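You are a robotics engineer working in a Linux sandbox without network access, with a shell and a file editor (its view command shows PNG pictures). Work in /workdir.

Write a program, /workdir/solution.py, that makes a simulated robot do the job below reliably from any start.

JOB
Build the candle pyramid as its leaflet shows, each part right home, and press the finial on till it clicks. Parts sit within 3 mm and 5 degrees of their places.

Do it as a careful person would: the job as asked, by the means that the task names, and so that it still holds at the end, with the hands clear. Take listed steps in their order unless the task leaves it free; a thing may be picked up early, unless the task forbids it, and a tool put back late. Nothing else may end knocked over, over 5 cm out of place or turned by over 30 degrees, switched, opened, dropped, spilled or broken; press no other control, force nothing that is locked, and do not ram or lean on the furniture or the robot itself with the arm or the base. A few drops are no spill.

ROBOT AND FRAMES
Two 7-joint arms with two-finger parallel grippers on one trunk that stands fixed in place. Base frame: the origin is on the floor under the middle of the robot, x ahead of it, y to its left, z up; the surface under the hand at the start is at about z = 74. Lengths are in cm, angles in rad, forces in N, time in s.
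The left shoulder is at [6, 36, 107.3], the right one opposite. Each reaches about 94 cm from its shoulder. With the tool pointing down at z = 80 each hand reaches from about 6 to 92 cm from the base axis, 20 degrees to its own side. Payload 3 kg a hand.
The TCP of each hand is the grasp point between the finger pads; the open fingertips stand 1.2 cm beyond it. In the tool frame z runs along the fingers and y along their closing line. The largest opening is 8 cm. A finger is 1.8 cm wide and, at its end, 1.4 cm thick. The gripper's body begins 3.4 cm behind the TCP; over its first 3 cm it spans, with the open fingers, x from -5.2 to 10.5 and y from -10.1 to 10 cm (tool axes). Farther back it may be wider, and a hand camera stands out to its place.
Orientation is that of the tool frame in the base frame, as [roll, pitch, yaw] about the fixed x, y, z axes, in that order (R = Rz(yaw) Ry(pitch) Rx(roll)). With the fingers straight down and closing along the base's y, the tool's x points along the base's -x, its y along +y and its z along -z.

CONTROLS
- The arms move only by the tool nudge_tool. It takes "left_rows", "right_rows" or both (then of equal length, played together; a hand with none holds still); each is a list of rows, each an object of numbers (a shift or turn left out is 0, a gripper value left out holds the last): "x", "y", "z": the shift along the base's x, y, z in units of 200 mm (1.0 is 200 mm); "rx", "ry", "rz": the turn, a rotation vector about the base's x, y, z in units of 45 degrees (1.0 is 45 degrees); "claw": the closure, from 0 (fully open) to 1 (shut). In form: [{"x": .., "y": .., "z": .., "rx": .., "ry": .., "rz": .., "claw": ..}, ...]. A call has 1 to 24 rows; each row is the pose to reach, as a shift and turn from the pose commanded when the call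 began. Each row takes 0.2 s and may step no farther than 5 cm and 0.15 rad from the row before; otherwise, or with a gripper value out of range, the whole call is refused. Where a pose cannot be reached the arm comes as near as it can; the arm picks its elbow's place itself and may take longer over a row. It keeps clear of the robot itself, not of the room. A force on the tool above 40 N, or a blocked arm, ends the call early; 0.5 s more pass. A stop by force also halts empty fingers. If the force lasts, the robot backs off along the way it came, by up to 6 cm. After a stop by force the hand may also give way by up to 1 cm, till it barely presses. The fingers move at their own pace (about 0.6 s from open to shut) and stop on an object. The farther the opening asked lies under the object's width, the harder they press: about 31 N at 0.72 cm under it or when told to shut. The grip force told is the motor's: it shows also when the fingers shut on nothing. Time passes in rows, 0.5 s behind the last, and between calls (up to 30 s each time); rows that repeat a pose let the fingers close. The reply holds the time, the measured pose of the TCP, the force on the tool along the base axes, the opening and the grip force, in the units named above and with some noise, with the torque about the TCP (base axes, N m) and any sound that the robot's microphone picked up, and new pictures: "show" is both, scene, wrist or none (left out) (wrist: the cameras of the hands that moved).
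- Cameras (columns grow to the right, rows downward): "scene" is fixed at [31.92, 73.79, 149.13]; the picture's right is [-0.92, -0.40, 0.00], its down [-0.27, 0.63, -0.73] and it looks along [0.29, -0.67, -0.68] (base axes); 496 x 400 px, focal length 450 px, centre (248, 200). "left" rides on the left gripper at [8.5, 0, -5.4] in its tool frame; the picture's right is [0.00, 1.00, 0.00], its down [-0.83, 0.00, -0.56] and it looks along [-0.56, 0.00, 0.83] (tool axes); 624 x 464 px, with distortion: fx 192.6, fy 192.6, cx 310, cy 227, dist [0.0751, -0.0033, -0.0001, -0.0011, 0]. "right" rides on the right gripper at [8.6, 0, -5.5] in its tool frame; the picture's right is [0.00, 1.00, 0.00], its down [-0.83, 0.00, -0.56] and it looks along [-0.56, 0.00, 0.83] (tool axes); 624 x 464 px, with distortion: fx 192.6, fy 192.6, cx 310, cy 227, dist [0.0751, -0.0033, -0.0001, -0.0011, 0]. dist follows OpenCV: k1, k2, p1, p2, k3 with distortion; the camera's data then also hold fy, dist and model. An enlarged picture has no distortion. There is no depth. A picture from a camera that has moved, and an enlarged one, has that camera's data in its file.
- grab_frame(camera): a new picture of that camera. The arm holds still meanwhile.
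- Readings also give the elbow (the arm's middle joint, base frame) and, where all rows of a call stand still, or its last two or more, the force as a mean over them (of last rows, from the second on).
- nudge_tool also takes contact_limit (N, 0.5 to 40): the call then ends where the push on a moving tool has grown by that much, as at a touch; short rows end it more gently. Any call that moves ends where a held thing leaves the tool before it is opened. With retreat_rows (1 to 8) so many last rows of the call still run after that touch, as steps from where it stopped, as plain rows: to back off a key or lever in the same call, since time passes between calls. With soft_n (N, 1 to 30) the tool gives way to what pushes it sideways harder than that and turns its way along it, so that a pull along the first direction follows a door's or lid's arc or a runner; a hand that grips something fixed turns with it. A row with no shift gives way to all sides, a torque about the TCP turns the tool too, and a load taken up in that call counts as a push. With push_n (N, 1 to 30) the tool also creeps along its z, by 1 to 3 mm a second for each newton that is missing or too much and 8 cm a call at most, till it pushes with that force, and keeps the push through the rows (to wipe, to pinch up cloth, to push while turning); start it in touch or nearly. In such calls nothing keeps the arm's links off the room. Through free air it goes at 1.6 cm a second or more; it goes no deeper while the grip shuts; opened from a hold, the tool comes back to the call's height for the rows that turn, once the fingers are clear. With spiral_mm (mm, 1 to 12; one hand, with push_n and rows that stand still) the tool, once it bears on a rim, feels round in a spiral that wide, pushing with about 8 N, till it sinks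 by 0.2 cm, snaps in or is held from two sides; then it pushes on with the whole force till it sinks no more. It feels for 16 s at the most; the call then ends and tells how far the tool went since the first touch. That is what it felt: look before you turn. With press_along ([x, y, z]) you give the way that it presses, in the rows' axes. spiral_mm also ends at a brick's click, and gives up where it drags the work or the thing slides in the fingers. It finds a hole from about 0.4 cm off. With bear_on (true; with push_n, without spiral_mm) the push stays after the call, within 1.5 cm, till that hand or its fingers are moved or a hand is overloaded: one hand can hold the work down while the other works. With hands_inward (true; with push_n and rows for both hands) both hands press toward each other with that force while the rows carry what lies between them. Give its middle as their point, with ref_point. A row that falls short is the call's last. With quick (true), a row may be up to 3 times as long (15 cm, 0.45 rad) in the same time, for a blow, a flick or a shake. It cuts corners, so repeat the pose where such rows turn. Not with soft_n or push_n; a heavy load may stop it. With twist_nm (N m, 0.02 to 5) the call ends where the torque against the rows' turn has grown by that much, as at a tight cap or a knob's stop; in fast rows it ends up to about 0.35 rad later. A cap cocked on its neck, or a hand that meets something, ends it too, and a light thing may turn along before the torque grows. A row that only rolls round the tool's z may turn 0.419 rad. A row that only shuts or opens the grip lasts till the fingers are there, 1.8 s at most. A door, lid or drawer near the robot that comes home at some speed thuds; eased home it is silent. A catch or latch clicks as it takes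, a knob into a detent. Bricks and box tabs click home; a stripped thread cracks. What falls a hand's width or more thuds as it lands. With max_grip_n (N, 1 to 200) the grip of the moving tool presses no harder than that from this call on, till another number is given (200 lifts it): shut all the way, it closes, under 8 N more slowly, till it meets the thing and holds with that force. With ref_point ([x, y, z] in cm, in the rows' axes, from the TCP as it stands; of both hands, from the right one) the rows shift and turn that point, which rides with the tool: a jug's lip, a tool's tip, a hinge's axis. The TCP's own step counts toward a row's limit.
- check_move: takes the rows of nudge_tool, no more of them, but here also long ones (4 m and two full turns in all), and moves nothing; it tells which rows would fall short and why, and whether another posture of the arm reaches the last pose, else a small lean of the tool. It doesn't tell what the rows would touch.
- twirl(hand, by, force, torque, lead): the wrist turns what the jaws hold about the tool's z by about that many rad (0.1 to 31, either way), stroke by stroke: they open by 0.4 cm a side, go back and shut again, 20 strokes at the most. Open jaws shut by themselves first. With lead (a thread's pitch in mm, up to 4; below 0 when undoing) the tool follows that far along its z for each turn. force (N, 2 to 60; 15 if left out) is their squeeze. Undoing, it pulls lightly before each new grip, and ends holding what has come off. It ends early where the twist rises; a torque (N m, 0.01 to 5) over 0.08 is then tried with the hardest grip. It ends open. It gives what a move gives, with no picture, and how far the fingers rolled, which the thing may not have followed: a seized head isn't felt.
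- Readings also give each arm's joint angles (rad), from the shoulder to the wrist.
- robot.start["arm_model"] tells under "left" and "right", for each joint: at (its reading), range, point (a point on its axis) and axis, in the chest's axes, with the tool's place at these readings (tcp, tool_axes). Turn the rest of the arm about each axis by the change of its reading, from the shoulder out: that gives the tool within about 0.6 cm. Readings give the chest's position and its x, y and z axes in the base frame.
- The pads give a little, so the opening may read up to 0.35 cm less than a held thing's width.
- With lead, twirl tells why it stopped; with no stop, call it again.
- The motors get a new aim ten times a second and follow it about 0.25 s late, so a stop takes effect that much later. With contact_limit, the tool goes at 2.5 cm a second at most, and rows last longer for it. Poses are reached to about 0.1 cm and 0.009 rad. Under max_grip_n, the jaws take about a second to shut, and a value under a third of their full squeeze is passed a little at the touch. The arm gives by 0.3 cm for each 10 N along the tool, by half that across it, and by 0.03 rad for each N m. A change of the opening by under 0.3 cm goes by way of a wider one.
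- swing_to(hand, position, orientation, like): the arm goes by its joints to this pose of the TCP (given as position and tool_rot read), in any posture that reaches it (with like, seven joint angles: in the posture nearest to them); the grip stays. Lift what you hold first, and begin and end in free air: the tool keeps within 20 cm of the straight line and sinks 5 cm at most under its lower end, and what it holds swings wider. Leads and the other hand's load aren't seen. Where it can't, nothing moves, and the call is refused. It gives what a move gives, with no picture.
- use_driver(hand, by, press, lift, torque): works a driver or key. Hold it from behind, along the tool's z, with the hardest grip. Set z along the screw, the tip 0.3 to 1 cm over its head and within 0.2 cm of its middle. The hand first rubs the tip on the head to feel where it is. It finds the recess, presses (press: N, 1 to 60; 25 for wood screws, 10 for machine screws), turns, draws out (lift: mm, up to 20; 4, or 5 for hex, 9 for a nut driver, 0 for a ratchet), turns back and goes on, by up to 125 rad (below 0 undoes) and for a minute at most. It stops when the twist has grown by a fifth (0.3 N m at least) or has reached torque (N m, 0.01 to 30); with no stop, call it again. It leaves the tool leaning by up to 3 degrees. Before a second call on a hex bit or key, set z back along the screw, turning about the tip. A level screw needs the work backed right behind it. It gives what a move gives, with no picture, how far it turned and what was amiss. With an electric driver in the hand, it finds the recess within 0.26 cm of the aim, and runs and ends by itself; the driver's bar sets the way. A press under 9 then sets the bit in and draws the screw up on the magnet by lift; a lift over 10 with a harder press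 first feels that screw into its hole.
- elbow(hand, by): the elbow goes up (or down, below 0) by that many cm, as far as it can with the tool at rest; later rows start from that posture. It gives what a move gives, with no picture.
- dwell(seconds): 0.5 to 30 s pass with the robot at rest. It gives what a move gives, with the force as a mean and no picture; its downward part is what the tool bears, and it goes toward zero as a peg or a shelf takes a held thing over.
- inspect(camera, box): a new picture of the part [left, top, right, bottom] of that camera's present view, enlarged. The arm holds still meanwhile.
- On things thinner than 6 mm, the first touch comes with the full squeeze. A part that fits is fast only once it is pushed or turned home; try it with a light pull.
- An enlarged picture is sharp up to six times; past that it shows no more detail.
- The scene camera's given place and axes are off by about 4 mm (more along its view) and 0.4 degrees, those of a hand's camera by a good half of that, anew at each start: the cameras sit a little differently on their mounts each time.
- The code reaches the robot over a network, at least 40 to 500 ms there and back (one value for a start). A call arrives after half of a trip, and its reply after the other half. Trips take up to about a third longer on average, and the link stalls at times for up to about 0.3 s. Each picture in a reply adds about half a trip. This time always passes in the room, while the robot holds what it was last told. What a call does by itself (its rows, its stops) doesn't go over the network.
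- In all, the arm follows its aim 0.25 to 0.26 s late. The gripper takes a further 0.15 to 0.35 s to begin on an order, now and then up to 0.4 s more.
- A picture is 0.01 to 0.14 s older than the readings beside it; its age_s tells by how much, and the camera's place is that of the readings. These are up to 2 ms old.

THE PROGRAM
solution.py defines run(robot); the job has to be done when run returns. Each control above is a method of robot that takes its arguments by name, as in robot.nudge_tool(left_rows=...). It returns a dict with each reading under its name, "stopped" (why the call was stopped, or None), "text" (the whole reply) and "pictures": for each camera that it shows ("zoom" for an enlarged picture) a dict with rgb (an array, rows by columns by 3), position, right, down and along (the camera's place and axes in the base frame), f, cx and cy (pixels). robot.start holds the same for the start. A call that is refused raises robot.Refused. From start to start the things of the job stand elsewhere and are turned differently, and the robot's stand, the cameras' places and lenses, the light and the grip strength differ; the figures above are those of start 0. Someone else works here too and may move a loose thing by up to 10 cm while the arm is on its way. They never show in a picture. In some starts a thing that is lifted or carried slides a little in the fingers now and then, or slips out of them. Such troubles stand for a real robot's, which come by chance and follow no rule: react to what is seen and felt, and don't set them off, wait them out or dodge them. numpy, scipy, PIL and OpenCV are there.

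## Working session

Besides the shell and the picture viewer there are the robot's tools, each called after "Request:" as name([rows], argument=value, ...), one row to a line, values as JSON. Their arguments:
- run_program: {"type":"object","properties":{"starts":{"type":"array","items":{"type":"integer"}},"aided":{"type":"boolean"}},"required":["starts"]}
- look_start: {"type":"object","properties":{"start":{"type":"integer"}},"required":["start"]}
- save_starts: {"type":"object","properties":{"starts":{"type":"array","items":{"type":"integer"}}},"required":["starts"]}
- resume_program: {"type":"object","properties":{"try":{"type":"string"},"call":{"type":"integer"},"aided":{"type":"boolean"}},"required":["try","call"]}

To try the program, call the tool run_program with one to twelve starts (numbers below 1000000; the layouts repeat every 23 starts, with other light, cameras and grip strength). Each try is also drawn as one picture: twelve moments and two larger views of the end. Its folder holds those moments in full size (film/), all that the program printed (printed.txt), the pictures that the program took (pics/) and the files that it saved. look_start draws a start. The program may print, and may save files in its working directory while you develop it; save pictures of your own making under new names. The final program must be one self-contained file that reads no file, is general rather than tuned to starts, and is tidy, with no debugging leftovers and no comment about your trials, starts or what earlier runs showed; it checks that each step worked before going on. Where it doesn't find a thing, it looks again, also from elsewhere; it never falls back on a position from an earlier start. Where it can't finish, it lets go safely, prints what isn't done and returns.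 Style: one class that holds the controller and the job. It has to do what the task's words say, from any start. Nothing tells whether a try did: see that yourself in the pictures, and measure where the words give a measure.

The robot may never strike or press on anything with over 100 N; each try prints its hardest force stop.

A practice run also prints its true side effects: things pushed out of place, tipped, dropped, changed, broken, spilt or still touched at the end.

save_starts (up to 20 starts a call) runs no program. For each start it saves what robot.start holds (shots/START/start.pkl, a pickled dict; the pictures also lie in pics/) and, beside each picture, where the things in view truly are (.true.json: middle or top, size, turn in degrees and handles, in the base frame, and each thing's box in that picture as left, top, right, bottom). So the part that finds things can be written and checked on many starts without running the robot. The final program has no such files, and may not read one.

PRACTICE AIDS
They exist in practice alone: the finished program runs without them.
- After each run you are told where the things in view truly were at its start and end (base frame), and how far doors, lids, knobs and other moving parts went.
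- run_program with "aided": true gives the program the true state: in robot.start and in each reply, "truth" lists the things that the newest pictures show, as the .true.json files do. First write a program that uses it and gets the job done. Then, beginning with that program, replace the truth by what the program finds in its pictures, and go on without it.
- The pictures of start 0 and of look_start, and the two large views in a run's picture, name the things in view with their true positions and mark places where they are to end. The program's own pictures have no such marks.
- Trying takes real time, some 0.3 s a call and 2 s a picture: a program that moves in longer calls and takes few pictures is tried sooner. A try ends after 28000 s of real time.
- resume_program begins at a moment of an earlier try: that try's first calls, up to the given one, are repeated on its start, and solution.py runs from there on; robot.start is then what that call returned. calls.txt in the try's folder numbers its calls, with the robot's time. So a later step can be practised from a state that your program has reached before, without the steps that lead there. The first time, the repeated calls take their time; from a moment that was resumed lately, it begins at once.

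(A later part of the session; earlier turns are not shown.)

```bash
cd /workdir && cat src/60_plans.py
```

```text
# ---------------------------------------------------------------- the leaflet's steps, grips and routes
LEANS = np.radians([0, *np.outer([6, 12, 18, 24, 30, 38, 46, 55, 65, 77, 90], [1, -1]).flat])
PAD_SPOTS = [((0, 0, .35), 0), ((0, 0, .75), .4), ((.4, 0, .8), 3), ((-.4, 0, .8), 3)]    # with the cost of each
ROUND = [(spin(k * np.pi / 12), 0) for k in range(24)]
ENDS = [(np.eye(4), 0), (spin(np.pi), 0)]
FLIPPED = [(pose((0, 0, 13.69), (0, np.pi, 0)) @ turn, .01) for turn, _ in ROUND]
# The jaws roll a vane's square stem flat if it is off by little; beyond that they may wedge it or roll it over.
ROLLED = [(stem_roll(angle), 20 * angle ** 2 if abs(angle) < .4 else 7)
          for angle in np.radians([0, *np.outer([4, 9, 15, 21, 30, 40], [1, -1]).flat])]
SLIDES = np.array([np.eye(4)] + [pose((x, 0, z), (0, swing, 0)) for x, z, swing in itertools.product(
    np.linspace(-1.2, 1.2, 9), np.linspace(-.9, .9, 7), np.linspace(-.42, .42, 13))])
ALIKE = 0.05                    # the highest cost of an aspect for a part in a rack or a seat
SKEWS = (.45, -.45, .85, -.85)  # by how much (rad) the closing jaws may swing a lying part round
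ON_TIP = pose(turn=(0, 1.25, 0))    # stood on its tip like this and let go, a vane falls face up
ON_RIM = pose(turn=(0, .3, 0))      # stood on its foot's rim like this and let go, a figure rocks upright
RACK_GRIP = Record(tool=pointing((0, 10, 2.6)), width=2.4, cost=0)
VANE_TRAY.opening, VANE_TRAY.aspects = 4.0, np.array([
    pose((x, 10, 0), (0, 0, yaw)) @ pose((0, -10, 0)) for x in np.linspace(-13, 13, 11) for yaw in (0, np.pi)])


def make_step(kind, number, carrier, seats, depth, holds, opening, aspects=ROUND, lean=0.0, rolls=(0,)):
    """Adds to a kind of part: its step's number in the leaflet; its seats on its carrier and how deep it sinks in
    there; its holds as (x, z, width), the best first; the jaws' opening for it; the motions that leave it alike
    to the jaws, each with a cost; the best lean of the tool, and its rolls about the part's x axis."""
    vars(kind).update(number=number, carrier=carrier, seats=seats, depth=depth, holds=holds, opening=opening, lean=lean,
                      rolls=rolls, grips=None, aspects=np.array([aspect for aspect, _ in aspects]),
                      aspect_costs=np.array([cost for _, cost in aspects]))
    return kind


STEPS = [
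    make_step(TURNTABLE, 2, BASE, [pose((0, 0, BASE_TOP + .19))], 2.8,
              [(0, 13.55, 1.2), (0, 11, 1.2), (0, 8, 1.2)], 3.2),
    make_step(TREE, 3, TURNTABLE, PEGS[:1], 1.12, [(0, 1.58, 2.98)], 4.2, lean=.52),
    make_step(TOADSTOOL, 3, TURNTABLE, PEGS[1:2], 1.12, [(0, 3.25, 2.89), (0, 1.1, 2.2)], 4.2, lean=.52),
    make_step(ACORN, 3, TURNTABLE, PEGS[2:], 1.12, [(0, 2.45, 2.76)], 4.1, lean=.52),
    make_step(CANDLE, 4, BASE, [pose(cup) @ pose((0, 0, .2)) for cup in CUPS], 1.4,
              [(0, 4.4, 1.39), (0, 5.2, 1.39), (0, 3.6, 1.39)], 3),
    make_step(PILLAR, 5, BASE, [pose((x, 0, BASE_TOP - 1.34)) for x in (-7.8, 7.8)], 1.34,
              [(0, 11.5, 1.77), (0, 7.5, 1.79)], 3.4, ROUND + FLIPPED),
    make_step(BAR, 6, BASE, [pose((0, 0, BASE_TOP + 11.01))], 3.3, [(4, .69, 2.4), (5, .69, 2.4), (4, 1.38, 2.4)], 3.8,
              ENDS),
    make_step(HUB, 7, TURNTABLE, [pose((0, 0, SHAFT_TOP))], 2.9, [(0, .9, 5.79)], 7.4),
    make_step(VANE, 8, HUB, SOCKETS, 1.29, [(2.1, .575, 1.16)], 2.3, ROLLED, rolls=np.arange(4) * np.pi / 2),
    make_step(FINIAL, 9, HUB, [pose((0, 0, HUB_TOP))], 1.1, [(0, 2.1, 2.2), (0, 1.7, 2.2)], 3.5)]


def cost_of(choice):
    return choice.cost


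def is_round(kind):
    """Whether the part may sit on its seat turned any way about its axis."""
    return len(kind.aspects) >= len(ROUND)


def grips_of(kind):
    """The tool's poses in the part's frame at which only the pads touch it, the best first."""
    if kind.grips is None:
        points, kind.grips = skin(kind.shape, 0.3), []
        for (rank, (x, z, width)), roll, yaw, lean, (spot, cost) in itertools.product(
                enumerate(kind.holds), kind.rolls, (0,) if is_round(kind) else (0, np.pi), LEANS, PAD_SPOTS):
            tool = pose((x, 0, z), (roll, 0, 0)) @ pointing((0, 0, 0), yaw, lean) @ inverse(pose(spot))
            local = moved(inverse(tool), points)
            if (all(shape_distance(FINGER, moved(inverse(p), local)).min() > -0.1 for p in finger_places(width))
                    and all(shape_distance(shape, local).min() > 0.25 for shape in (PALM, FITTINGS))):
                cost += 0.8 * rank + 1.5 * abs(lean - kind.lean) + 1.6 * bool(roll)
                kind.grips.append(Record(tool=tool, width=width, cost=cost))
        kind.grips.sort(key=cost_of)
    return kind.grips


def make_room(heights):
    """The heights that fingers and palm keep above at three grades of ease, and those for travel and the arm."""
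    def widened(radius, margin):
        return cv2.dilate(heights, disc(radius)) + margin

    wide = arm = heights
    for inner in np.arange(0, LINK, 0.5):
        wide = cv2.dilate(wide, disc(0.5))
        arm = np.maximum(arm, wide + np.float32(np.sqrt(LINK ** 2 - inner ** 2)))
    return Record(fingers=[widened(.25, -.25), widened(.5, -.05), widened(1, .15)], travel=widened(3, 2.5),
                  body=[widened(.75, .3), widened(1.25, .6), widened(2.25, 1)], arm=[arm, cv2.dilate(arm, disc(2)) + 1])


def headroom(heights, points):
    return (points[..., 2] - height_at(heights, points)).min(-1)


def ease_of(maps, tools, points):
    """How many of the maps the points keep above, for each tool pose."""
    grades = np.zeros(len(tools), int)
    for first in range(0, len(tools), 200):
        spread = spread_over(tools[first:first + 200].astype(np.float32), points)
        cells = cells_of(spread)
        grades[first:first + 200] = sum((spread[..., 2] > heights[cells]).all(1) for heights in maps)
    return grades


def reach_costs(arms, room, tools, opening):
    """For each arm, the cost of coming down on each of the tool poses from above."""
    shape, tools = tools.shape[:-2], tools.reshape(-1, 4, 4)
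    costs = np.full((len(arms), len(tools)), np.inf)
    index = np.flatnonzero((tools[:, 2, 2] < 0.1) & (np.abs(tools[:, 2, 1]) < 0.55))
    ease = ease_of(room.fingers, tools[index], np.float32(finger_skin(opening)))
    index, ease = index[ease > 0], ease[ease > 0]
    ease = np.minimum(ease, ease_of(room.body, tools[index], BODY_SKIN))
    index, ease = index[ease > 0], ease[ease > 0]
    for k, arm in enumerate(arms if len(index) else ()):
        joints, strain = solve_arm(arm, tools[index])
        high = np.isfinite(strain) & (joints[:, 3] < 1.2)
        strain[high] = np.maximum(strain[high], solve_arm(arm, pose(7 * UP) @ tools[index[high]])[1])
        balls = arm_balls(arm, joints)
        free = sum(headroom(heights, balls) > 0 for heights in room.arm)
        costs[k, index] = strain + np.array([0, 4, 1.2, 0])[ease] + np.array([np.inf, 3, 0])[free]
        for failed in arm.failures:
            costs[k] += 3 * np.exp(-length(tools[:, :3, 3] - failed[:3, 3]) / 3 - turn_between(tools, failed) / 0.6)
    return costs.reshape(len(arms), *shape)


def opening_for(kind, skew):
    return kind.opening + 3 * abs(skew)


def handling(arms, room, kind, places, grips, most=np.inf, skew=0.0):
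    """By arm, pose of the part and grip: the least cost of having the hand there, turned by the skew about the
    vertical, and the aspect that gives it, out of those that cost the most or less."""
    index = np.flatnonzero(kind.aspect_costs <= most)
    tools = np.array(places)[:, None, None] @ kind.aspects[index, None] @ np.array([grip.tool for grip in grips])
    tools[..., :3, :3] = spin(skew)[:3, :3] @ tools[..., :3, :3]
    costs = reach_costs(arms, room, tools, opening_for(kind, skew)) + kind.aspect_costs[index, None]
    return costs.min(2), index[costs.argmin(2)]


def free_skews(kind, place, heights):
    """The skews through which a lying part can swing about its hold without meeting anything."""
    pivot, points = moved(place, np.array([kind.holds[0][0], 0, kind.holds[0][1]])), moved(place, skin(kind.shape, 0.5))
    return [skew for skew in SKEWS
            if all(headroom(heights, pivot + moved(spin(share * skew), points - pivot)) > -0.4 for share in (0.5, 1))]


def lies_on(thing, tray):
    return shape_distance(tray.kind.shape, moved(inverse(tray.place) @ thing.place, thing.kind.shape.hull)).min() < 0.2


def is_wedged(arm):
    """Whether the jaws hold a vane's stem by its edges."""
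    return arm.load.kind is VANE and arm.opening > VANE.holds[0][2] + 0.12


def places_in_jaws(arm):
    """The poses into which the held part may have slid and swung between the pads, the expected one first; the
    jaws may also have rolled a vane either way."""
    places = [arm.load.place]
    if arm.load.kind is VANE:
        _, y, z = arm.tool[:3, 1] @ places[0][:3, :3]
        nearest = wrapped(np.arctan2(z, y) + np.pi / 4 * is_wedged(arm), np.pi / 2)
        places = [places[0] @ stem_roll(nearest + k * np.pi / 2) for k in (0, -1, 1)]
    return (arm.tool @ SLIDES[:, None] @ inverse(arm.tool) @ places).reshape(-1, 4, 4)


def open_space(heights, table, centre):
    """For each cell that is neither near the centre nor behind it, how far the low and level ground reaches round."""
    level = cv2.morphologyEx(heights, cv2.MORPH_GRADIENT, np.ones((3, 3))) < 0.1
    level &= table & (heights < heights.min() + TRAY_TOP + 0.3)
    space = MAP_CELL * cv2.distanceTransform(np.uint8(level), cv2.DIST_L2, 5)
    return space * (length(np.minimum(MAP_SPOTS - centre[:2], (0, np.inf))) >= 18)


def resting_places(thing, heights, table, centre):
    """Poses in which the part can be laid down on open spots."""
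    kind, space = thing.kind, open_space(heights, table, centre)
    spots, places = MAP_SPOTS[::5, ::5].reshape(-1, 2), []
    rests = kind.rests[kind is PILLAR or kind is VANE:]
    if kind is VANE and thing.place[2, 2] < -0.5:
        rests.append(ON_TIP)
    if kind.number == TREE.number and thing.place[2, 2] < 0.9:
        rests.append(ON_RIM)
    for rest in rests:
        for k in range(1 if is_round(kind) and abs(rest[2, 2]) > 0.99 else 8):
            attitude = spin(k * np.pi / 4) @ rest @ pose(-kind.shape.middle)
            points = moved(attitude, np.vstack([kind.shape.hull[::4], skin(kind.shape, 1.5)]))
            gaps = height_at(space, spots[:, None] + points[:, :2]).min(1) - 3 * (rest is ON_TIP)
            scores = np.where(gaps > 1, np.minimum(gaps, 5), -np.inf)
            for i in {np.argmax(scores - 0.12 * length(spots - (60, y))) for y in (30, 0, -30) if gaps.max() > 1}:
                height = height_at(heights, spots[i]) - moved(attitude, kind.shape.hull)[:, 2].min()
                places.append(shifted(attitude, (*spots[i], height)))
    return places


def righted(kind, place):
    """The pose in which a part ends when it is let go at the place; a figure on its foot's rim rocks upright."""
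    if kind.number != TREE.number or place[2, 2] < 0.9:
        return place
    return raised(levelled(place), moved(place, kind.shape.hull)[:, 2].min() - place[2, 3])


def all_balls(arm, tools, joints):
    """Centres of the balls that cover the hand and the arm, for each tool pose."""
    return np.concatenate([spread_over(tools, HAND_BALLS), arm_balls(arm, joints)], 1)


def ball_gaps(balls, others):
    """For each set of balls, its gap to the other balls."""
    return length(balls[:, :, None] - others.reshape(-1, 3)).min((1, 2)) - 2 * BALL


def routes(arm, target, points, room, low):
    """Ways from the tool's pose to above the target, straight and bowed, that keep its points over the things."""
    start, share = arm.tool, np.linspace(0, 1, 30)
    ends = solve_arm(arm, np.array([start, target]))[0]
    ends[0, 6] = arm.joints[6] + wrapped(ends[0, 6] - arm.joints[6])
    tools = arm_chain(arm, ends[0] + share[:, None] * (ends[1] - ends[0]))[0]
    errors = turn_of(np.array([start @ inverse(tools[0]), target @ inverse(tools[-1])]))
    tools[:, :3, :3] = Rotation.from_rotvec(np.c_[1 - share, share] @ errors).as_matrix() @ tools[:, :3, :3]
    way = target[:3, 3] - start[:3, 3]
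    for bow in (0, .2, -.2, .4, -.4, .6, -.6):
        path = tools.copy()
        path[:, :3, 3] = start[:3, 3] + np.outer(share, way) + np.outer(np.sin(np.pi * share), bow * np.cross(UP, way))
        if low:
            path[:-1, 2, 3] = min(start[2, 3], target[2, 3])
        needed = path[:, 2, 3] - np.minimum(headroom(room.travel, spread_over(path, points)) - 2 * (not low), 0)
        needed[1:-1] = np.max([needed[:-2], needed[1:-1], needed[2:]], 0)
        path[:, 2, 3] = np.minimum(np.maximum.accumulate(needed), np.maximum.accumulate(needed[::-1])[::-1])
        yield within_reach(arm, path)


def paced(path, pace):
    """Poses along a path, each at most the pace (cm) and an eighth of a radian from the one before."""
    spans = np.maximum(length(np.diff(path[:, :3, 3], axis=0)) / pace, turn_between(path[1:], path[:-1]) / 0.125)
    times = np.r_[0, np.cumsum(spans + 1e-6)]
    steps = np.linspace(0, times[-1], int(times[-1]) + 2)[1:]
    poses = np.tile(np.eye(4), (len(steps), 1, 1))
    poses[:, :3, :3] = Slerp(times, Rotation.from_matrix(path[:, :3, :3]))(steps).as_matrix()
    poses[:, :3, 3] = np.transpose([np.interp(steps, times, path[:, k, 3]) for k in range(3)])
    return poses


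def viewpoints(point, distances, elevations):
    """Tool poses from which the hand's camera sees the point clear of the fingers."""
    tools = []
    for distance, elevation, azimuth, (dip, swerve) in itertools.product(
            distances, np.radians(elevations), np.arange(16) * np.pi / 8, [(.2, 0), (.5, 0), (.25, .5), (.25, -.5)]):
        tool = pointing(point + distance * polar(np.cos(elevation), azimuth, np.sin(elevation)),
                        azimuth + np.pi + swerve, CAMERA_PITCH + dip - elevation)
        tools.append(tool @ pose(-CAMERA))
    return np.array(tools)


def nearest_alike(kind, place, expected):
    """Of the poses in which the thing looks as it does at the place, the one nearest to the expected one."""
    turn = heading(inverse(place) @ expected)
    return place @ spin(turn - wrapped(turn, kind.period)) if kind.period else place


def seated_pose(kind, seat, place):
    """The pose on the seat for a part that is now at the place; a round one keeps its spin."""
    if not is_round(kind):
        return seat
    return shifted(levelled(place, seat[:3, 2]), seat[:3, 3] - place[:3, 3])
```

```bash
cd /workdir && cat src/80_builder.py; cat dev/trace.py; cat dev/build.sh
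```

```text
# ---------------------------------------------------------------- the controller and the job
# How far a fit may shift (cm) and turn (rad) a thing.
FLAT, LOOSE = (1, 1, .05, .003, .003, .1), (.5, .5, .2, .1, .1, .2)
SEATED, HELD = (.2, .2, .05, .015, .015, .06), (.3, .1, .3, .03, .15, .03)
FOUND, SURE = 0.3, 0.55     # the score of a fit that counts, and of one that needs no second search
HIDDEN = 0.5                # the share of one full view below which a thing counts as hidden
EASY, HANDY = 11, 6         # the cost of a move, and of taking a part, that needs no alternative
REGRIP, AWKWARD = 6, 7      # the cost of laying a part down on the way, and of a grip that does not suit its lie
TURNING = 2.5               # the cost of turning the turntable
DRAW = 3.8                  # how far (cm) the vanes' tray may be drawn nearer
MOST_MOVES, MOST_SETBACKS, MOST_TURNS = 120, 14, 2
# The tries at setting a part in: how far (cm) beside its seat as measured, and how wide (mm) it feels round.
PROBES = [((0, 0), 0)] * 3 + [(beside, 0) for beside in circle(0.14, 4)] + [((0, 0), 3), ((0, 0), 5)]
TOUCH = 5                   # the force (N) that ends a careful move
SQUEEZE = 0.55              # by how much (cm) the opening asked of the jaws lies under a held part's width


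class Builder:
    """Moves the arms, keeps track of the things on the table and builds the pyramid."""

    def __init__(self, robot):
        self.robot = robot
        self.arms = [make_arm(name, robot.start) for name in ('left', 'right')]
        self.things, self.surveys, self.moves, self.turns = [], 0, 0, 0
        self.calibrated = self.drawn = self.clicked = self.stuck = False
        self.ground, self.table = TABLE_HEIGHT, np.ones(MAP_SHAPE, bool)
        self.clutter = np.full(MAP_SHAPE, TABLE_HEIGHT + 20, np.float32)
        self.read(robot.start)

    # ------------------------------------------------------------ what is known
    def other(self, arm):
        return self.arms[arm is self.arms[0]]

    def all_of(self, *kinds):
        return [thing for thing in self.things if any(thing.kind is kind for kind in kinds)]

    def loose(self, *kinds):
        return [thing for thing in self.all_of(*kinds) if thing.seat is None]

    def riders(self, carrier):
        return [thing for thing in self.things if thing.kind.carrier is carrier.kind and thing.seat is not None]

    def carrier(self, kind):
        return self.all_of(kind.carrier)[0]

    def holder(self, thing):
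        return next((arm for arm in self.arms if arm.load is thing), None)

    def centre(self):
        return self.all_of(BASE)[0].place[:3, 3]

    def bodies(self, *without):
        return [(thing.kind.shape, thing.place) for thing in self.things if not any(thing is w for w in without)]

    def measured(self, thing):
        """The shape by which a thing is measured, and the things in it: the hub hides under its vanes' stems."""
        vanes = [rider for rider in self.riders(thing) if rider.kind is VANE]
        return with_vanes(thing.kind.shape, [SOCKETS[vane.seat] for vane in vanes]), [thing, *vanes]

    def heights(self, *without):
        """The height map of all that isn't held."""
        return np.maximum(self.clutter, height_map(self.bodies(*without, *[a.load for a in self.arms]), self.ground))

    def room(self, *without):
        return make_room(self.heights(*without))

    # ------------------------------------------------------------ moving
    def read(self, reply):
        for sound in re.findall('snap|click|pop', reply.get('text', '').partition('heard:')[2]):
            self.clicked = sound != 'pop'
        for arm in self.arms:
            arm.reading = tool_pose(arm.name, reply)
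            arm.tool = shifted(arm.reading, arm.bias + arm.shift)
            arm.joints, arm.opening = np.array(reply[f'{arm.name}_joint angles']), reply[f'{arm.name}_width']
            arm.slack = reply[f'{arm.name}_gripper_force'] < 3 or arm.opening < 0.3
            if arm.load:
                arm.load.place = arm.tool @ inverse(arm.grip.tool)
        return reply

    def command(self, arm, steps, opening=None, **options):
        """One call with rows of a shift (cm) and a turn (rad) each; notices when a held part comes loose."""
        claw = {} if opening is None else {'claw': 1 - opening / FULL_OPENING}
        steps = steps / np.repeat([20, np.pi / 4], 3)
        rows = [dict(zip(('x', 'y', 'z', 'rx', 'ry', 'rz'), step), **claw) for step in steps.tolist()]
        reply = self.read(self.robot.nudge_tool(**{f'{arm.name}_rows': rows}, **options))
        for hand in self.arms:
            if hand.load and (hand.slack or 'left the tool' in str(reply['stopped'])):
                self.secure(hand)
        return reply

    def secure(self, arm):
        """Shuts the jaws further on a part that has come loose in them, if it is still there."""
        thing, arm.load = arm.load, None
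        self.stay(arm, 2, max(arm.opening - SQUEEZE, 0))
        if arm.slack:
            self.forget(thing)
            raise RuntimeError(f'the {thing.kind.name} slipped out of the fingers')
        arm.load = thing

    def stay(self, arm, rows, opening=None, **options):
        return self.command(arm, np.zeros((rows, 6)), opening, **options)

    def nudge(self, arm, poses, opening=None, **options):
        """Leads the tool through the poses in one call. The arm lands a little off at random, so only half of
        its last small miss is made up for."""
        steps = np.c_[poses[:, :3, 3] - arm.tool[:3, 3] + arm.play, turn_of(poses @ inverse(arm.tool))]
        reply = self.command(arm, steps, opening, **options)
        miss = arm.tool[:3, 3] - poses[-1, :3, 3]
        arm.play = 0.5 * miss * (length(miss) < 0.2 and not reply['stopped'])
        return reply

    def follow(self, arm, poses, opening=None, **options):
        """Leads the tool through any number of poses, or up to a touch that was asked for; tells whether it could."""
        skip = 1
        while len(poses):
            poses = np.concatenate([paced(np.array([arm.tool, poses[0]]), 4.5), poses[1:]])
            rows = poses[:24]
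            if self.nudge(arm, rows, opening, **options)['stopped']:
                if 'contact_limit' in options:
                    return True
                raise RuntimeError(f'the {arm.name} arm was stopped on its way')
            misses = length(rows[:, :3, 3] - arm.tool[:3, 3]) + 10 * turn_between(rows, arm.tool)
            if misses[-1] < 2.5:
                poses = poses[24:]
            elif skip > 4:
                return False
            else:
                poses, skip = poses[min(misses.argmin() + 1 + skip, len(poses) - 1):], 2 * skip
        return True

    def move(self, arm, target, pace, **options):
        if not self.follow(arm, paced(np.array([arm.tool, target]), pace), **options):
            raise RuntimeError(f'the {arm.name} arm fell short of its aim')

    def feel(self, arm, target, pace=0.5):
        """Moves the tool towards the target till it touches something; tells how far (cm) it stays short."""
        self.move(arm, target, pace, contact_limit=TOUCH)
        return length(arm.tool[:3, 3] - target[:3, 3])

    def balls(self, arm):
        return all_balls(arm, arm.tool[None], arm.joints[None])

    def travel(self, arm, target, opening=None, ask_way=True):
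        """Takes the tool over the things to the target, or to as near above it as leaves room all round; where
        it doesn't get there, the other arm makes way."""
        room, other = self.room(), self.other(arm)
        points = np.vstack([finger_skin(max(arm.opening, opening or 0)), BODY_SKIN])
        if arm.load:
            points = np.vstack([points, moved(inverse(arm.grip.tool), skin(arm.load.kind.shape, 0.8))])
        ways = []
        for path in routes(arm, target, points, room, low=bool(arm.load)):
            joints, strain = solve_arm(arm, path)
            balls = all_balls(arm, path, joints)
            gaps = ball_gaps(balls, self.balls(other))
            blocked = gaps.min() < min(1.5, gaps[0] - 0.5)
            cost = length(np.diff(path[:, :3, 3], axis=0)).sum() / 15 + np.minimum(strain, 30).mean() + 4 * blocked
            cost += np.sum(headroom(room.arm[1], balls[:, len(HAND_BALLS):]) < 0)
            cost += np.sum(headroom(room.travel, spread_over(path, points)) < -1)
            if arm.load:
                spots = path[:, :3, 3]
                cost += np.mean(spots[:, 2]) / 3 + 8 * np.mean(~height_at(self.table, spots))
                cost += 8 * np.mean(length((spots - self.centre())[:, :2]) < 13)
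            ways.append(Record(cost=cost, path=path, blocked=blocked))
        way = min(ways, key=cost_of)
        poses = paced(np.concatenate([[arm.tool], way.path]), 2.6 if arm.load else 3.5)
        arrived = not (way.blocked and ask_way) and self.follow(arm, poses, opening)
        self.straighten(arm, headroom(room.travel, moved(arm.tool, points)))
        if not arrived:
            if not ask_way:
                raise RuntimeError(f'the {arm.name} arm fell short of its aim')
            self.park(other)
            self.travel(arm, target, opening, False)

    def straighten(self, arm, clearance):
        """Brings the arm back to the posture that its moves are planned for, if it has strayed from it."""
        (joints,), (strain,) = solve_arm(arm, arm.reading[None])
        stray = np.abs(joints - arm.joints)[:3].max()
        if strain < np.inf and stray > 0.3:
            if clearance > 4 + 6 * stray and not arm.load:
                with contextlib.suppress(self.robot.Refused):
                    self.read(self.robot.swing_to(
                        hand=arm.name, position=arm.reading[:3, 3].tolist(), like=joints.tolist(),
                        orientation=Rotation.from_matrix(arm.reading[:3, :3]).as_euler('xyz').tolist()))
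                    return
            self.read(self.robot.elbow(hand=arm.name, by=30))

    def park(self, arm):
        self.travel(arm, pointing((46, 42 * arm.side, self.ground + 32)), ask_way=False)

    # ------------------------------------------------------------ looking
    def snap(self, arm, point, radius):
        """An enlarged picture of the ball round the point from the arm's camera."""
        lens = arm.lens
        local = moved(inverse(arm.tool @ lens.mount), point)
        depth = max(local[2], 1)
        rays = np.clip(local[:2] / depth + np.outer([-1, 1], lens.size / lens.size[1] * radius / depth), -1.6, 1.6)
        squares = np.square(rays.mean(0)).sum()
        corners = lens.centre + lens.f * rays * (1 + lens.dist[0] * squares + lens.dist[1] * squares ** 2)
        half = np.maximum(np.ptp(corners, axis=0), lens.size / 6) / 2
        box = np.clip(corners.mean(0), 20, lens.size - 20) + np.outer([-1, 1], half)
        reply = self.robot.inspect(camera=arm.name, box=np.clip(box, 0, lens.size).astype(int).ravel().tolist())
        picture = reply['pictures']['zoom']
        view = Record(arm=arm, reading=arm.reading, given=camera_pose(picture), f=picture['f'],
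                      centre=np.array([picture['cx'], picture['cy']]), codes=None, ridges=None, surface=None,
                      image=cv2.GaussianBlur(np.uint8(picture['rgb']), (0, 0), 0.8),
                      hands=[body for a in self.arms for body in hand_bodies(a.tool, a.opening)])
        view.place = shifted(view.given @ arm.correction, arm.shift)
        mark_known([view], [])
        return view

    def snap_both(self, point, radius):
        return [self.snap(arm, point, radius) for arm in self.arms]

    def sound(self, point):
        """A picture from above the point that also holds, from a second one beside it, the heights that it shows."""
        arm = self.arms[bool(point[1] < 0)]
        self.travel(arm, pointing((*point[:2], self.ground + 26)))
        view = self.snap(arm, point, 16)
        self.move(arm, shifted(arm.tool, (0, -5 * arm.side, 0)), 2.5)
        view.surface = surface_heights(view, self.snap(arm, point, 16), self.ground)
        return view

    def overview(self):
        """Pictures of the whole table from above; each survey takes them from other places."""
        views, swerve = [], (0, -0.9, 0.9)[self.surveys % 3]
        self.surveys += 1
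        for arm in self.arms:
            for x, y in (54, 16), (80, 14), (78, 42), (54, 46):
                spot = np.array([x + 3 * swerve, y * arm.side - 4 * swerve, self.ground])
                self.travel(arm, pointing(spot + 33 * UP, swerve * arm.side), None if arm.load else FULL_OPENING)
                views.append(self.snap(arm, spot + 3 * UP, 22))
        return views

    def side_views(self, height, radius):
        """Pictures from four sides of the ball at that height over the base."""
        point = self.centre() + height * UP
        views, eyes = [], [point + UP]
        for arm in self.arms * 2:
            self.take_post(arm, point, eyes, self.balls(self.other(arm)))
            views.append(self.snap(arm, point, radius))
            eyes.append(views[-1].place[:3, 3])
        return views

    def take_post(self, arm, point, eyes, keep_off, sights=np.zeros((0, 3)), bodies=()):
        """Brings the arm's camera to where it sees the point across the other eyes' lines of sight, with little
        of the sights hidden by the bodies, and stays clear of the balls; tells whether there is such a place."""
        room, points = self.room(), np.vstack([finger_skin(FULL_OPENING), BODY_SKIN])
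        tools = np.concatenate([[arm.tool], viewpoints(point, (25, 34, 44), (20, 34, 50))])
        joints, costs = solve_arm(arm, tools)
        balls, cameras = all_balls(arm, tools, joints), tools @ arm.lens.mount
        gaps, lines = ball_gaps(balls, keep_off), point - cameras[:, :3, 3]
        rays = np.einsum('ni,nij->nj', unit(lines), cameras[:, :3, :3])
        costs += 4 * ((unit(lines) @ unit(point - np.array(eyes)).T) ** 4).sum(1) + length(lines) / 15
        costs += 3 * np.square(np.maximum(0, 1 - gaps / 14)) + 0.25 * np.abs(joints - arm.joints).max(1)
        costs[1:] += 0.7
        costs[(gaps < 3) | (rays[:, 2] < 0.72) | (rays[:, 1] > 0.1) | (rays[:, 1] < -0.55)
              | (headroom(room.travel, spread_over(tools, points)) < 0)
              | (headroom(room.arm[1], balls[:, len(HAND_BALLS):]) < 0)] = np.inf
        best, least = None, np.inf
        for k in np.argsort(costs)[:40]:
            if costs[k] < least:
                cost = costs[k] + 5 * hidden(sights, cameras[k, :3, 3], bodies).sum() / max(len(sights), 1)
                best, least = (k, cost) if cost < least else (best, least)
        if best:
            self.travel(arm, tools[best], FULL_OPENING)
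        return best is not None


import pickle, time, traceback, warnings
warnings.filterwarnings('ignore',message='Gimbal')
LIMIT=2400
class Cut(BaseException): pass
_register=register
def register(view,*a):
    old=view.place; _register(view,*a); _B[0].log('   reg',np.round((view.place-old)[:3,3],2))
_B=[]
def _show(T): return '(%.2f %.2f %.2f | %.1f %.1f %.1f)'%(*T[:3,3],*np.degrees(Rotation.from_matrix(T[:3,:3]).as_euler('xyz')))
_judged=judged_fit; _FITS=[]
def judged_fit(*a,**k):
    f=_judged(*a,**k); _FITS.append(f); return f
class Traced(Builder):
    def __init__(s,robot):
        s.f=open('log.txt','w'); s.d=open('fits.pkl','wb'); s.t=0; s.n=0; s.calls=0; s.fits=0; s.brief=[]; s.quiet=False; super().__init__(robot)
    def log(s,*a): print('%6.1f c%d'%(s.t,s.calls),*a,file=s.f,flush=True)
    def read(s,r):
        s.t=r['t']; s.calls+=r is not s.robot.start; return super().read(r)
    def attempt(s,action,*a):
        if s.t>LIMIT: raise Cut('time')
        def logged():
            try: action(*a)
            except Exception as e:
                s.log('SETBACK',repr(e)[:200], '' if isinstance(e,RuntimeError) else traceback.format_exc()); s.stalls=getattr(s,'stalls',[])+[sum(t.seat is not None for t in s.things)]
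                if len(s.stalls)>3 and s.stalls[-1]<=s.stalls[-4]: raise Cut('stuck')
                raise
        return super().attempt(logged)
    def advance(s):
        if s.t>LIMIT: raise Cut('time')
        super().advance()
    def straighten(s,arm,c):
        old=arm.joints; n=s.calls; super().straighten(arm,c)
        if s.calls>n: s.log('   straighten',arm.name,'%.1f'%c,np.round(old,1),np.round(arm.joints,1))
    def clings(s,arm,thing):
        global likeness
        keep=likeness; got=[]
        def likeness(*a): got.append(keep(*a)); return got[-1]
        try: r=super().clings(arm,thing)
        finally: likeness=keep
        s.log('  CLINGS' if r else '  free',thing.kind.name,np.round(got[0],2))
        return r
    def sound(s,p): s.log('  sound',np.round(p)); return super().sound(p)
    def find_spin(s,thing,views):
        old=thing.place; super().find_spin(thing,views); s.log('  spin',thing.kind.name,'%.1f'%np.degrees(wrapped(heading(thing.place)-heading(old))))
    def secure(s,a): s.log('  SECURE',a.load.kind.name,a.opening); super().secure(a); s.log('  SECURE held',a.opening)
    def command(s,arm,steps,opening=None,**o):
        rob=s.robot; s.last=None
        class Spy:
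            def nudge_tool(_,**k): s.last=rob.nudge_tool(**k); return s.last
            def __getattr__(_,n): return getattr(rob,n)
        s.robot=Spy()
        try: return super().command(arm,steps,opening,**o)
        finally:
            s.robot=rob; r=s.last
            if r:
                extra=[l[:200] for l in r['text'].split('\n') if l.strip() and not l.startswith(('left_','right_','chest','t:','left joints','right joints','stops so far'))]
                extra=['TOUCH'+l[14:18] if 'as much as was asked' in l else l for l in extra]
                if extra or (o and set(o)!={'contact_limit'}) or (opening and len(steps)==2 and not steps.any()): s.log('   cmd',arm.name[0],len(steps),o,_show(arm.tool),'F',r[arm.name+'_force'],'w',arm.opening,r[arm.name+'_gripper_force'],*extra)
    def snap(s,*a):
        v=super().snap(*a); v.index=s.n; s.n+=1; s.calls+=1; return v
    def state(s): return dict(things=[(t.kind.name,t.place,t.seat) for t in s.things],ground=s.ground,arms=[dict(tool=a.tool,opening=a.opening,joints=a.joints,tone=a.tone,correction=a.correction,shift=a.shift,bias=a.bias,load=[k for k,t in enumerate(s.things) if t is a.load],grip=a.grip and (a.grip.tool,a.grip.width)) for a in s.arms])
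    def dump(s,what,views,**k):
        pickle.dump(dict(what=what,t=s.t,**s.state(),views=[dict(index=v.index,arm=v.arm.name,place=v.place,given=v.given,reading=v.reading,f=v.f,centre=v.centre,hands=[(0 if h is FINGER else 1 if h is PALM else 2,p) for h,p in v.hands]) for v in views],**k),s.d); s.d.flush(); s.fits+=1
    def refit(s,thing,views,about=None):
        s.dump('refit',views,thing=[k for k,t in enumerate(s.things) if t is thing][0],about=about); old=thing.place; _FITS.clear(); ok=super().refit(thing,views,about)
        s.log('  fit#%d'%(s.fits-1),thing.kind.name,'held' if s.holder(thing) else 'loose' if thing.seat is None else 'seated','OK' if ok else 'FAILED',['%.2f/%.2f'%(f.score,f.quality) for f in _FITS],'sh %.1f'%_FITS[0].shown,'d',np.round(thing.place[:3,3]-old[:3,3],2),np.round(np.degrees(turn_of(thing.place@inverse(old))),1),_show(thing.place))
        return ok
    def take_stock(s,views):
        s.dump('stock',views); super().take_stock(views); s.log('stock#%d'%(s.fits-1),'missing',[k.name for k in (BASE,VANE_TRAY,CANDLE_TRAY,LEAFLET,*STEPS) if s.missing(k)])
    def survey(s):
        s.log('SURVEY'); super().survey()
        for t in s.things: s.log('    ',t.kind.name,t.seat,_show(t.place))
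        for a in s.arms: s.log('    cal',_show(a.correction),np.round(a.shift,2),np.round(a.bias,2))
        pickle.dump(dict(things=[(t.kind.name,t.place) for t in s.things],seats=[t.seat for t in s.things],clutter=s.clutter,table=s.table),open('lay%d.pkl'%s.surveys,'wb'))
    def act(s,name,m):
        s.log(name.upper(),m.thing.kind.name,m.arm.name,'cost %.1f'%m.cost,'seat',m.seat,'aside' if m.aside else '','grip',_show(m.grip.tool),'skew %.2f'%m.skew,'asp',_show(m.aspect)[16:],'goal',_show(m.goal),'cpu %.0f'%time.process_time())
        try: getattr(Builder,name)(s,m)
        except Exception as e: s.log('TROUBLE',repr(e)); raise
    def shove(s,m): s.log('TURN',m.thing.kind.name,m.arm.name,'%.0f cost %.1f'%(np.degrees(turn_of(m.places[-1]@inverse(m.places[0]))[2]),m.cost)); super().shove(m)
    def set_down(s,a): s.log('SET_DOWN',a.load.kind.name); super().set_down(a)
    def review(s,*a): s.log('REVIEW'); super().review(*a)
    def fetch(s,m): s.act('fetch',m)
    def seat(s,m): s.act('seat',m)
    def lay_down(s,m): s.act('lay_down',m)
    def note_seat(s,thing,*a):
        old=thing.place; was=thing.seat; super().note_seat(thing,*a)
        if was is None and thing.seat is None and length((old[:3,3]-s.centre())[:2])>12: return
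        if not a or thing.seat is None and was is not None: s.log('  NOTE',thing.kind.name,thing.seat,'off',np.round(old[:3,3]-thing.place[:3,3],2),'%.1f deg'%np.degrees(turn_between(old,thing.place)))
    def bring(s,arm,place,*a):
        r=super().bring(arm,place,*a)
        s.log('   bring',a,'rest',np.round((arm.load.place-place)[:3,3],2),'%.1f deg'%np.degrees(turn_between(arm.load.place,place))); return r
    def take_post(s,arm,point,*a):
        ok=super().take_post(arm,point,*a); s.log('   post',arm.name,ok,np.round((arm.tool@arm.lens.mount)[:3,3]-point),np.round(arm.joints,1)); return ok
    def travel(s,arm,target,*a,**k):
        super().travel(arm,target,*a,**k); s.log('   travel',arm.name,_show(arm.tool),np.round(arm.joints,1),'planned',np.round(solve_arm(arm,arm.tool[None])[0][0],1))
def run(robot):
    b=Traced(robot); _B.append(b)
    try: b.build()
    except Cut as e: print('CUT',e)
    except Exception: print(traceback.format_exc()[-400:]); b.log(traceback.format_exc())
    print('t %.0f cpu %.0f'%(b.t,time.process_time()))
#!/bin/bash
# build.sh [dev-tail ...] : concatenates src (and dev tails) into solution.py
cd /workdir; cat src/*.py "$@" > solution.py; python -c "import ast;ast.parse(open('solution.py').read())" && wc -l solution.py
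```

```bash
cd /workdir && cat src/84_moves.py; ls; ls tries 2>/dev/null | tail -5
```

```text
    # ------------------------------------------------------------ choosing the next move
    def free_seats(self, kind):
        return [seat for seat in range(len(kind.seats)) if all(thing.seat != seat for thing in self.all_of(kind))]

    def seat_places(self, kind):
        """The poses of the free seats, once their carrier stands in its place."""
        carriers = [thing for thing in self.all_of(kind.carrier) if thing.kind is BASE or thing.seat is not None]
        return [carrier.place @ kind.seats[seat] for carrier in carriers for seat in self.free_seats(kind)]

    def slot_places(self, kind):
        return [tray.place @ slot for tray in self.all_of(kind.tray) for slot in kind.slots]

    def stands_fast(self, thing):
        """Whether the part sits in a seat or a rack, where the jaws must not turn it."""
        return thing.seat is not None or any(length((slot - thing.place)[:3, 3]) < 0.6
                                             for slot in self.slot_places(thing.kind))

    def takings(self, thing, heights):
        """The part's grips in batches, each with the cost, aspect and skew of taking it by arm and grip."""
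        kind, holder, fast = thing.kind, self.holder(thing), self.stands_fast(thing)
        if holder:
            costs = np.where([[arm is holder] for arm in self.arms], 0, np.inf)
            yield Record(grips=[holder.grip], costs=costs, aspects=np.zeros((2, 1), int), skews=np.zeros((2, 1)))
            return
        own = height_map([(kind.shape, thing.place)], 0)
        if np.sum((own > 0) & (heights > own + 1)) > 40:
            return
        room = make_room(heights)
        ways = [Record(cost=0, room=room, most=ALIKE if fast else np.inf, skew=0.0)]
        if (kind is VANE or self.stuck) and not fast:
            around = make_room(np.maximum(heights, own))
            ways += [Record(cost=AWKWARD * np.sqrt(abs(skew)), room=around, most=np.inf, skew=skew)
                     for skew in free_skews(kind, thing.place, heights)]
        for first in range(0, len(grips_of(kind)), 8):
            grips = grips_of(kind)[first:first + 8]
            costs = np.full((2, len(grips)), np.inf)
            aspects, skews = np.zeros(costs.shape, int), np.zeros(costs.shape)
            for way in ways:
                if costs.min() > way.cost + 2:
                    cost, aspect = handling(self.arms, way.room, kind, [thing.place], grips, way.most, way.skew)
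                    cost, aspect = cost[:, 0] + way.cost, aspect[:, 0]
                    better = cost < costs
                    costs[better], aspects[better], skews[better] = cost[better], aspect[better], way.skew
            yield Record(grips=grips, costs=costs + [grip.cost for grip in grips], aspects=aspects, skews=skews)

    def take_cost(self, thing, without=(), added=0):
        """The cost of taking the part, were some things gone and the heights of others added."""
        cost = np.inf
        for batch in self.takings(thing, np.maximum(self.heights(thing, *without), added)):
            cost = min(cost, batch.costs.min())
            if cost < max(HANDY, batch.grips[-1].cost):
                break
        return cost

    def best_move(self, thing, heights, places, onward=0.0, seats=None):
        """The cheapest arm and grip to take the part to one of the places, each with the cost that is still to
        come there; a held part keeps its grip."""
        kind, room, best = thing.kind, make_room(heights), Record(cost=np.inf)
        for batch in self.takings(thing, heights) if len(places) else ():
            if batch.costs.min() < best.cost:
                puts, put = handling(self.arms, room, kind, places, batch.grips, 0 if seats else np.inf)
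                costs = batch.costs[:, None] + puts + np.reshape(onward, (-1, 1))
                a, p, g = np.unravel_index(costs.argmin(), costs.shape)
                if costs[a, p, g] < best.cost:
                    best = Record(cost=costs[a, p, g], thing=thing, arm=self.arms[a], grip=batch.grips[g],
                                  aspect=kind.aspects[batch.aspects[a, g]], skew=batch.skews[a, g],
                                  rest=places[p], goal=places[p] @ kind.aspects[put[a, p, g]], seat=seats and seats[p])
            if batch.grips[-1].cost + 1.5 > best.cost:
                break
        return best

    def move_home(self, thing):
        kind, arm = thing.kind, self.holder(thing)
        places = [] if arm and is_wedged(arm) else self.seat_places(kind)
        move = self.best_move(thing, self.heights(thing), places, seats=self.free_seats(kind))
        return Record(**vars(move), aside=False)

    def move_aside(self, thing, due=False):
        """A move to an open spot; for a part that is due, to where another grip can take it home."""
        kind, heights = thing.kind, self.heights(thing)
        room, places = make_room(heights), resting_places(thing, heights, self.table, self.centre())
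        if not places:
            return Record(cost=np.inf)
        grips = [grip for grip in grips_of(kind) if grip.cost < 3.5]
        places, ends = np.array(places), np.array([righted(kind, place) for place in places])
        rocking = turn_between(ends, places)
        puts = handling(self.arms, room, kind, places, grips)[0]
        regrips = handling(self.arms, room, kind, ends, grips)[0] if rocking.max() > 0.1 else puts
        regrips = regrips + [grip.cost for grip in grips]
        onward = np.array([[3 * abs(grip.tool[2, 0]) for grip in grips]])
        if due:
            onward = handling(self.arms, room, kind, self.seat_places(kind), grips, 0)[0].min(1)
        on_tip = (places[:, 2, 0] < -0.7) & (kind is VANE)
        for _ in range(3):
            values = REGRIP + AWKWARD * rocking + (regrips + onward[:, None]).min((0, 2))
            values[on_tip] = values[~on_tip].min() + 2 * AWKWARD
            onward = np.minimum(onward, (puts + values[:, None]).min(1))
        return Record(**vars(self.best_move(thing, heights, places, values)), aside=not due)

    def move_on(self, things):
        """The cheapest move that brings one of the parts home or, if that is hard, to where it is gripped anew."""
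        best = Record(cost=np.inf)
        for plan, thing in itertools.product((self.move_home, lambda t: self.move_aside(t, due=True)), things):
            if best.cost > EASY and self.take_cost(thing) < best.cost:
                best = min(best, plan(thing), key=cost_of)
        return best

    def shoving(self, thing, grip, places, onward):
        """The cheapest arm and aspect to lead a thing through the places with that grip."""
        tools = places[::5, None] @ thing.kind.aspects @ grip.tool
        costs = onward + reach_costs(self.arms, self.room(thing), tools, thing.kind.opening).max(1)
        a, k = np.unravel_index(costs.argmin(), costs.shape)
        return Record(cost=costs[a, k], thing=thing, arm=self.arms[a], grip=grip, aspect=thing.kind.aspects[k],
                      skew=0.0, places=places)

    def turning(self, figures):
        """The turn of the turntable by its shaft that best helps one of the figures home."""
        thing, best = self.all_of(TURNTABLE)[0], Record(cost=np.inf)
        for angle in np.radians([45, -45, 90, -90, 135, -135]):
            places = np.array([thing.place @ spin(share * angle) for share in np.linspace(0, 1, 26)])
            self.relocate(thing, places[-1])
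            onward = self.move_on(figures).cost + TURNING + 0.2 * abs(angle)
            self.relocate(thing, places[0])
            best = min(best, self.shoving(thing, grips_of(TURNTABLE)[0], places, onward), key=cost_of)
        return best

    def drawing(self, things):
        """The move that draws the vanes' tray nearer by its rack, if one of the parts is on it; it is made once."""
        for tray in self.all_of(VANE_TRAY):
            if not self.drawn and any(lies_on(thing, tray) for thing in things):
                way = -DRAW * np.sign(tray.place[0, 0]) * tray.place[:3, 0]
                places = np.array([shifted(tray.place, share * way) for share in np.linspace(0, 1, 16)])
                return self.shoving(tray, RACK_GRIP, places, AWKWARD)
        return Record(cost=np.inf)

    def clearing(self, thing):
        """A move that takes away one of the parts that shut this one in."""
        if self.take_cost(thing) < np.inf:
            return Record(cost=np.inf)
        middle, number = moved(thing.place, thing.kind.shape.middle), thing.kind.number
        near = [t for t in self.all_of(*STEPS) if t is not thing
                and (t.seat is None or t.kind.number == number and t.kind is not VANE)]
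        near = sorted(near, key=lambda t: length((moved(t.place, t.kind.shape.hull) - middle)[:, :2]).min())[:8]
        for count in 1, 2, 3:
            for blockers in itertools.combinations(near[:9 - count], count):
                if self.take_cost(thing, blockers) < np.inf:
                    return min(map(self.move_aside, blockers), key=cost_of)
        return Record(cost=np.inf)

    def distance(self, thing):
        return length((moved(thing.place, thing.kind.mark) - self.centre())[:2])

    def rescuing(self, part):
        """A move that takes another part out of the way, if this one and its like would shut it in from their
        seats, however their carrier spins."""
        kind, carrier, loose = part.kind, self.carrier(part.kind), self.loose(*STEPS)
        seated = height_map([(kind.shape, carrier.place @ spin(k * np.pi / 9) @ seat) for seat in kind.seats
                             for k in range(18 // len(kind.seats) if carrier.kind.key else 1)], self.ground)
        for thing in loose:
            if thing is not part and not thing.aside and self.distance(thing) < 42:
                later = self.take_cost(thing, loose, seated)
                if later > (EASY if thing.kind.number == kind.number else HANDY) and (
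                        later > self.take_cost(thing, loose) + 2):
                    move = min(self.move_aside(thing), self.clearing(thing), key=cost_of)
                    if move.cost < np.inf:
                        return move
        return None

    def next_move(self, kinds):
        """The next move towards seating a part of those kinds; the parts nearest to the pyramid go first."""
        held = [arm.load for arm in self.arms if arm.load]
        things = held or sorted(self.loose(*kinds), key=self.distance)
        if not things:
            raise RuntimeError(f'no {kinds[0].name} is in sight')
        if held and (held[0].aside or held[0].kind.number != kinds[0].number):
            return self.move_aside(held[0])
        best = self.move_on(things)
        if held:
            return best
        if best.cost > HANDY and kinds[0].number == TREE.number and self.turns < MOST_TURNS:
            turning = self.turning(things)
            if turning.cost < best.cost:
                return turning
        if best.cost == np.inf:
            return min(self.drawing(things), *map(self.clearing, things), key=cost_of)
        rescue = self.rescuing(best.thing) if best.seat is not None else None
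        return rescue or best
bak
dev
old
pics
runs
shots
solution.py
src
start0
```

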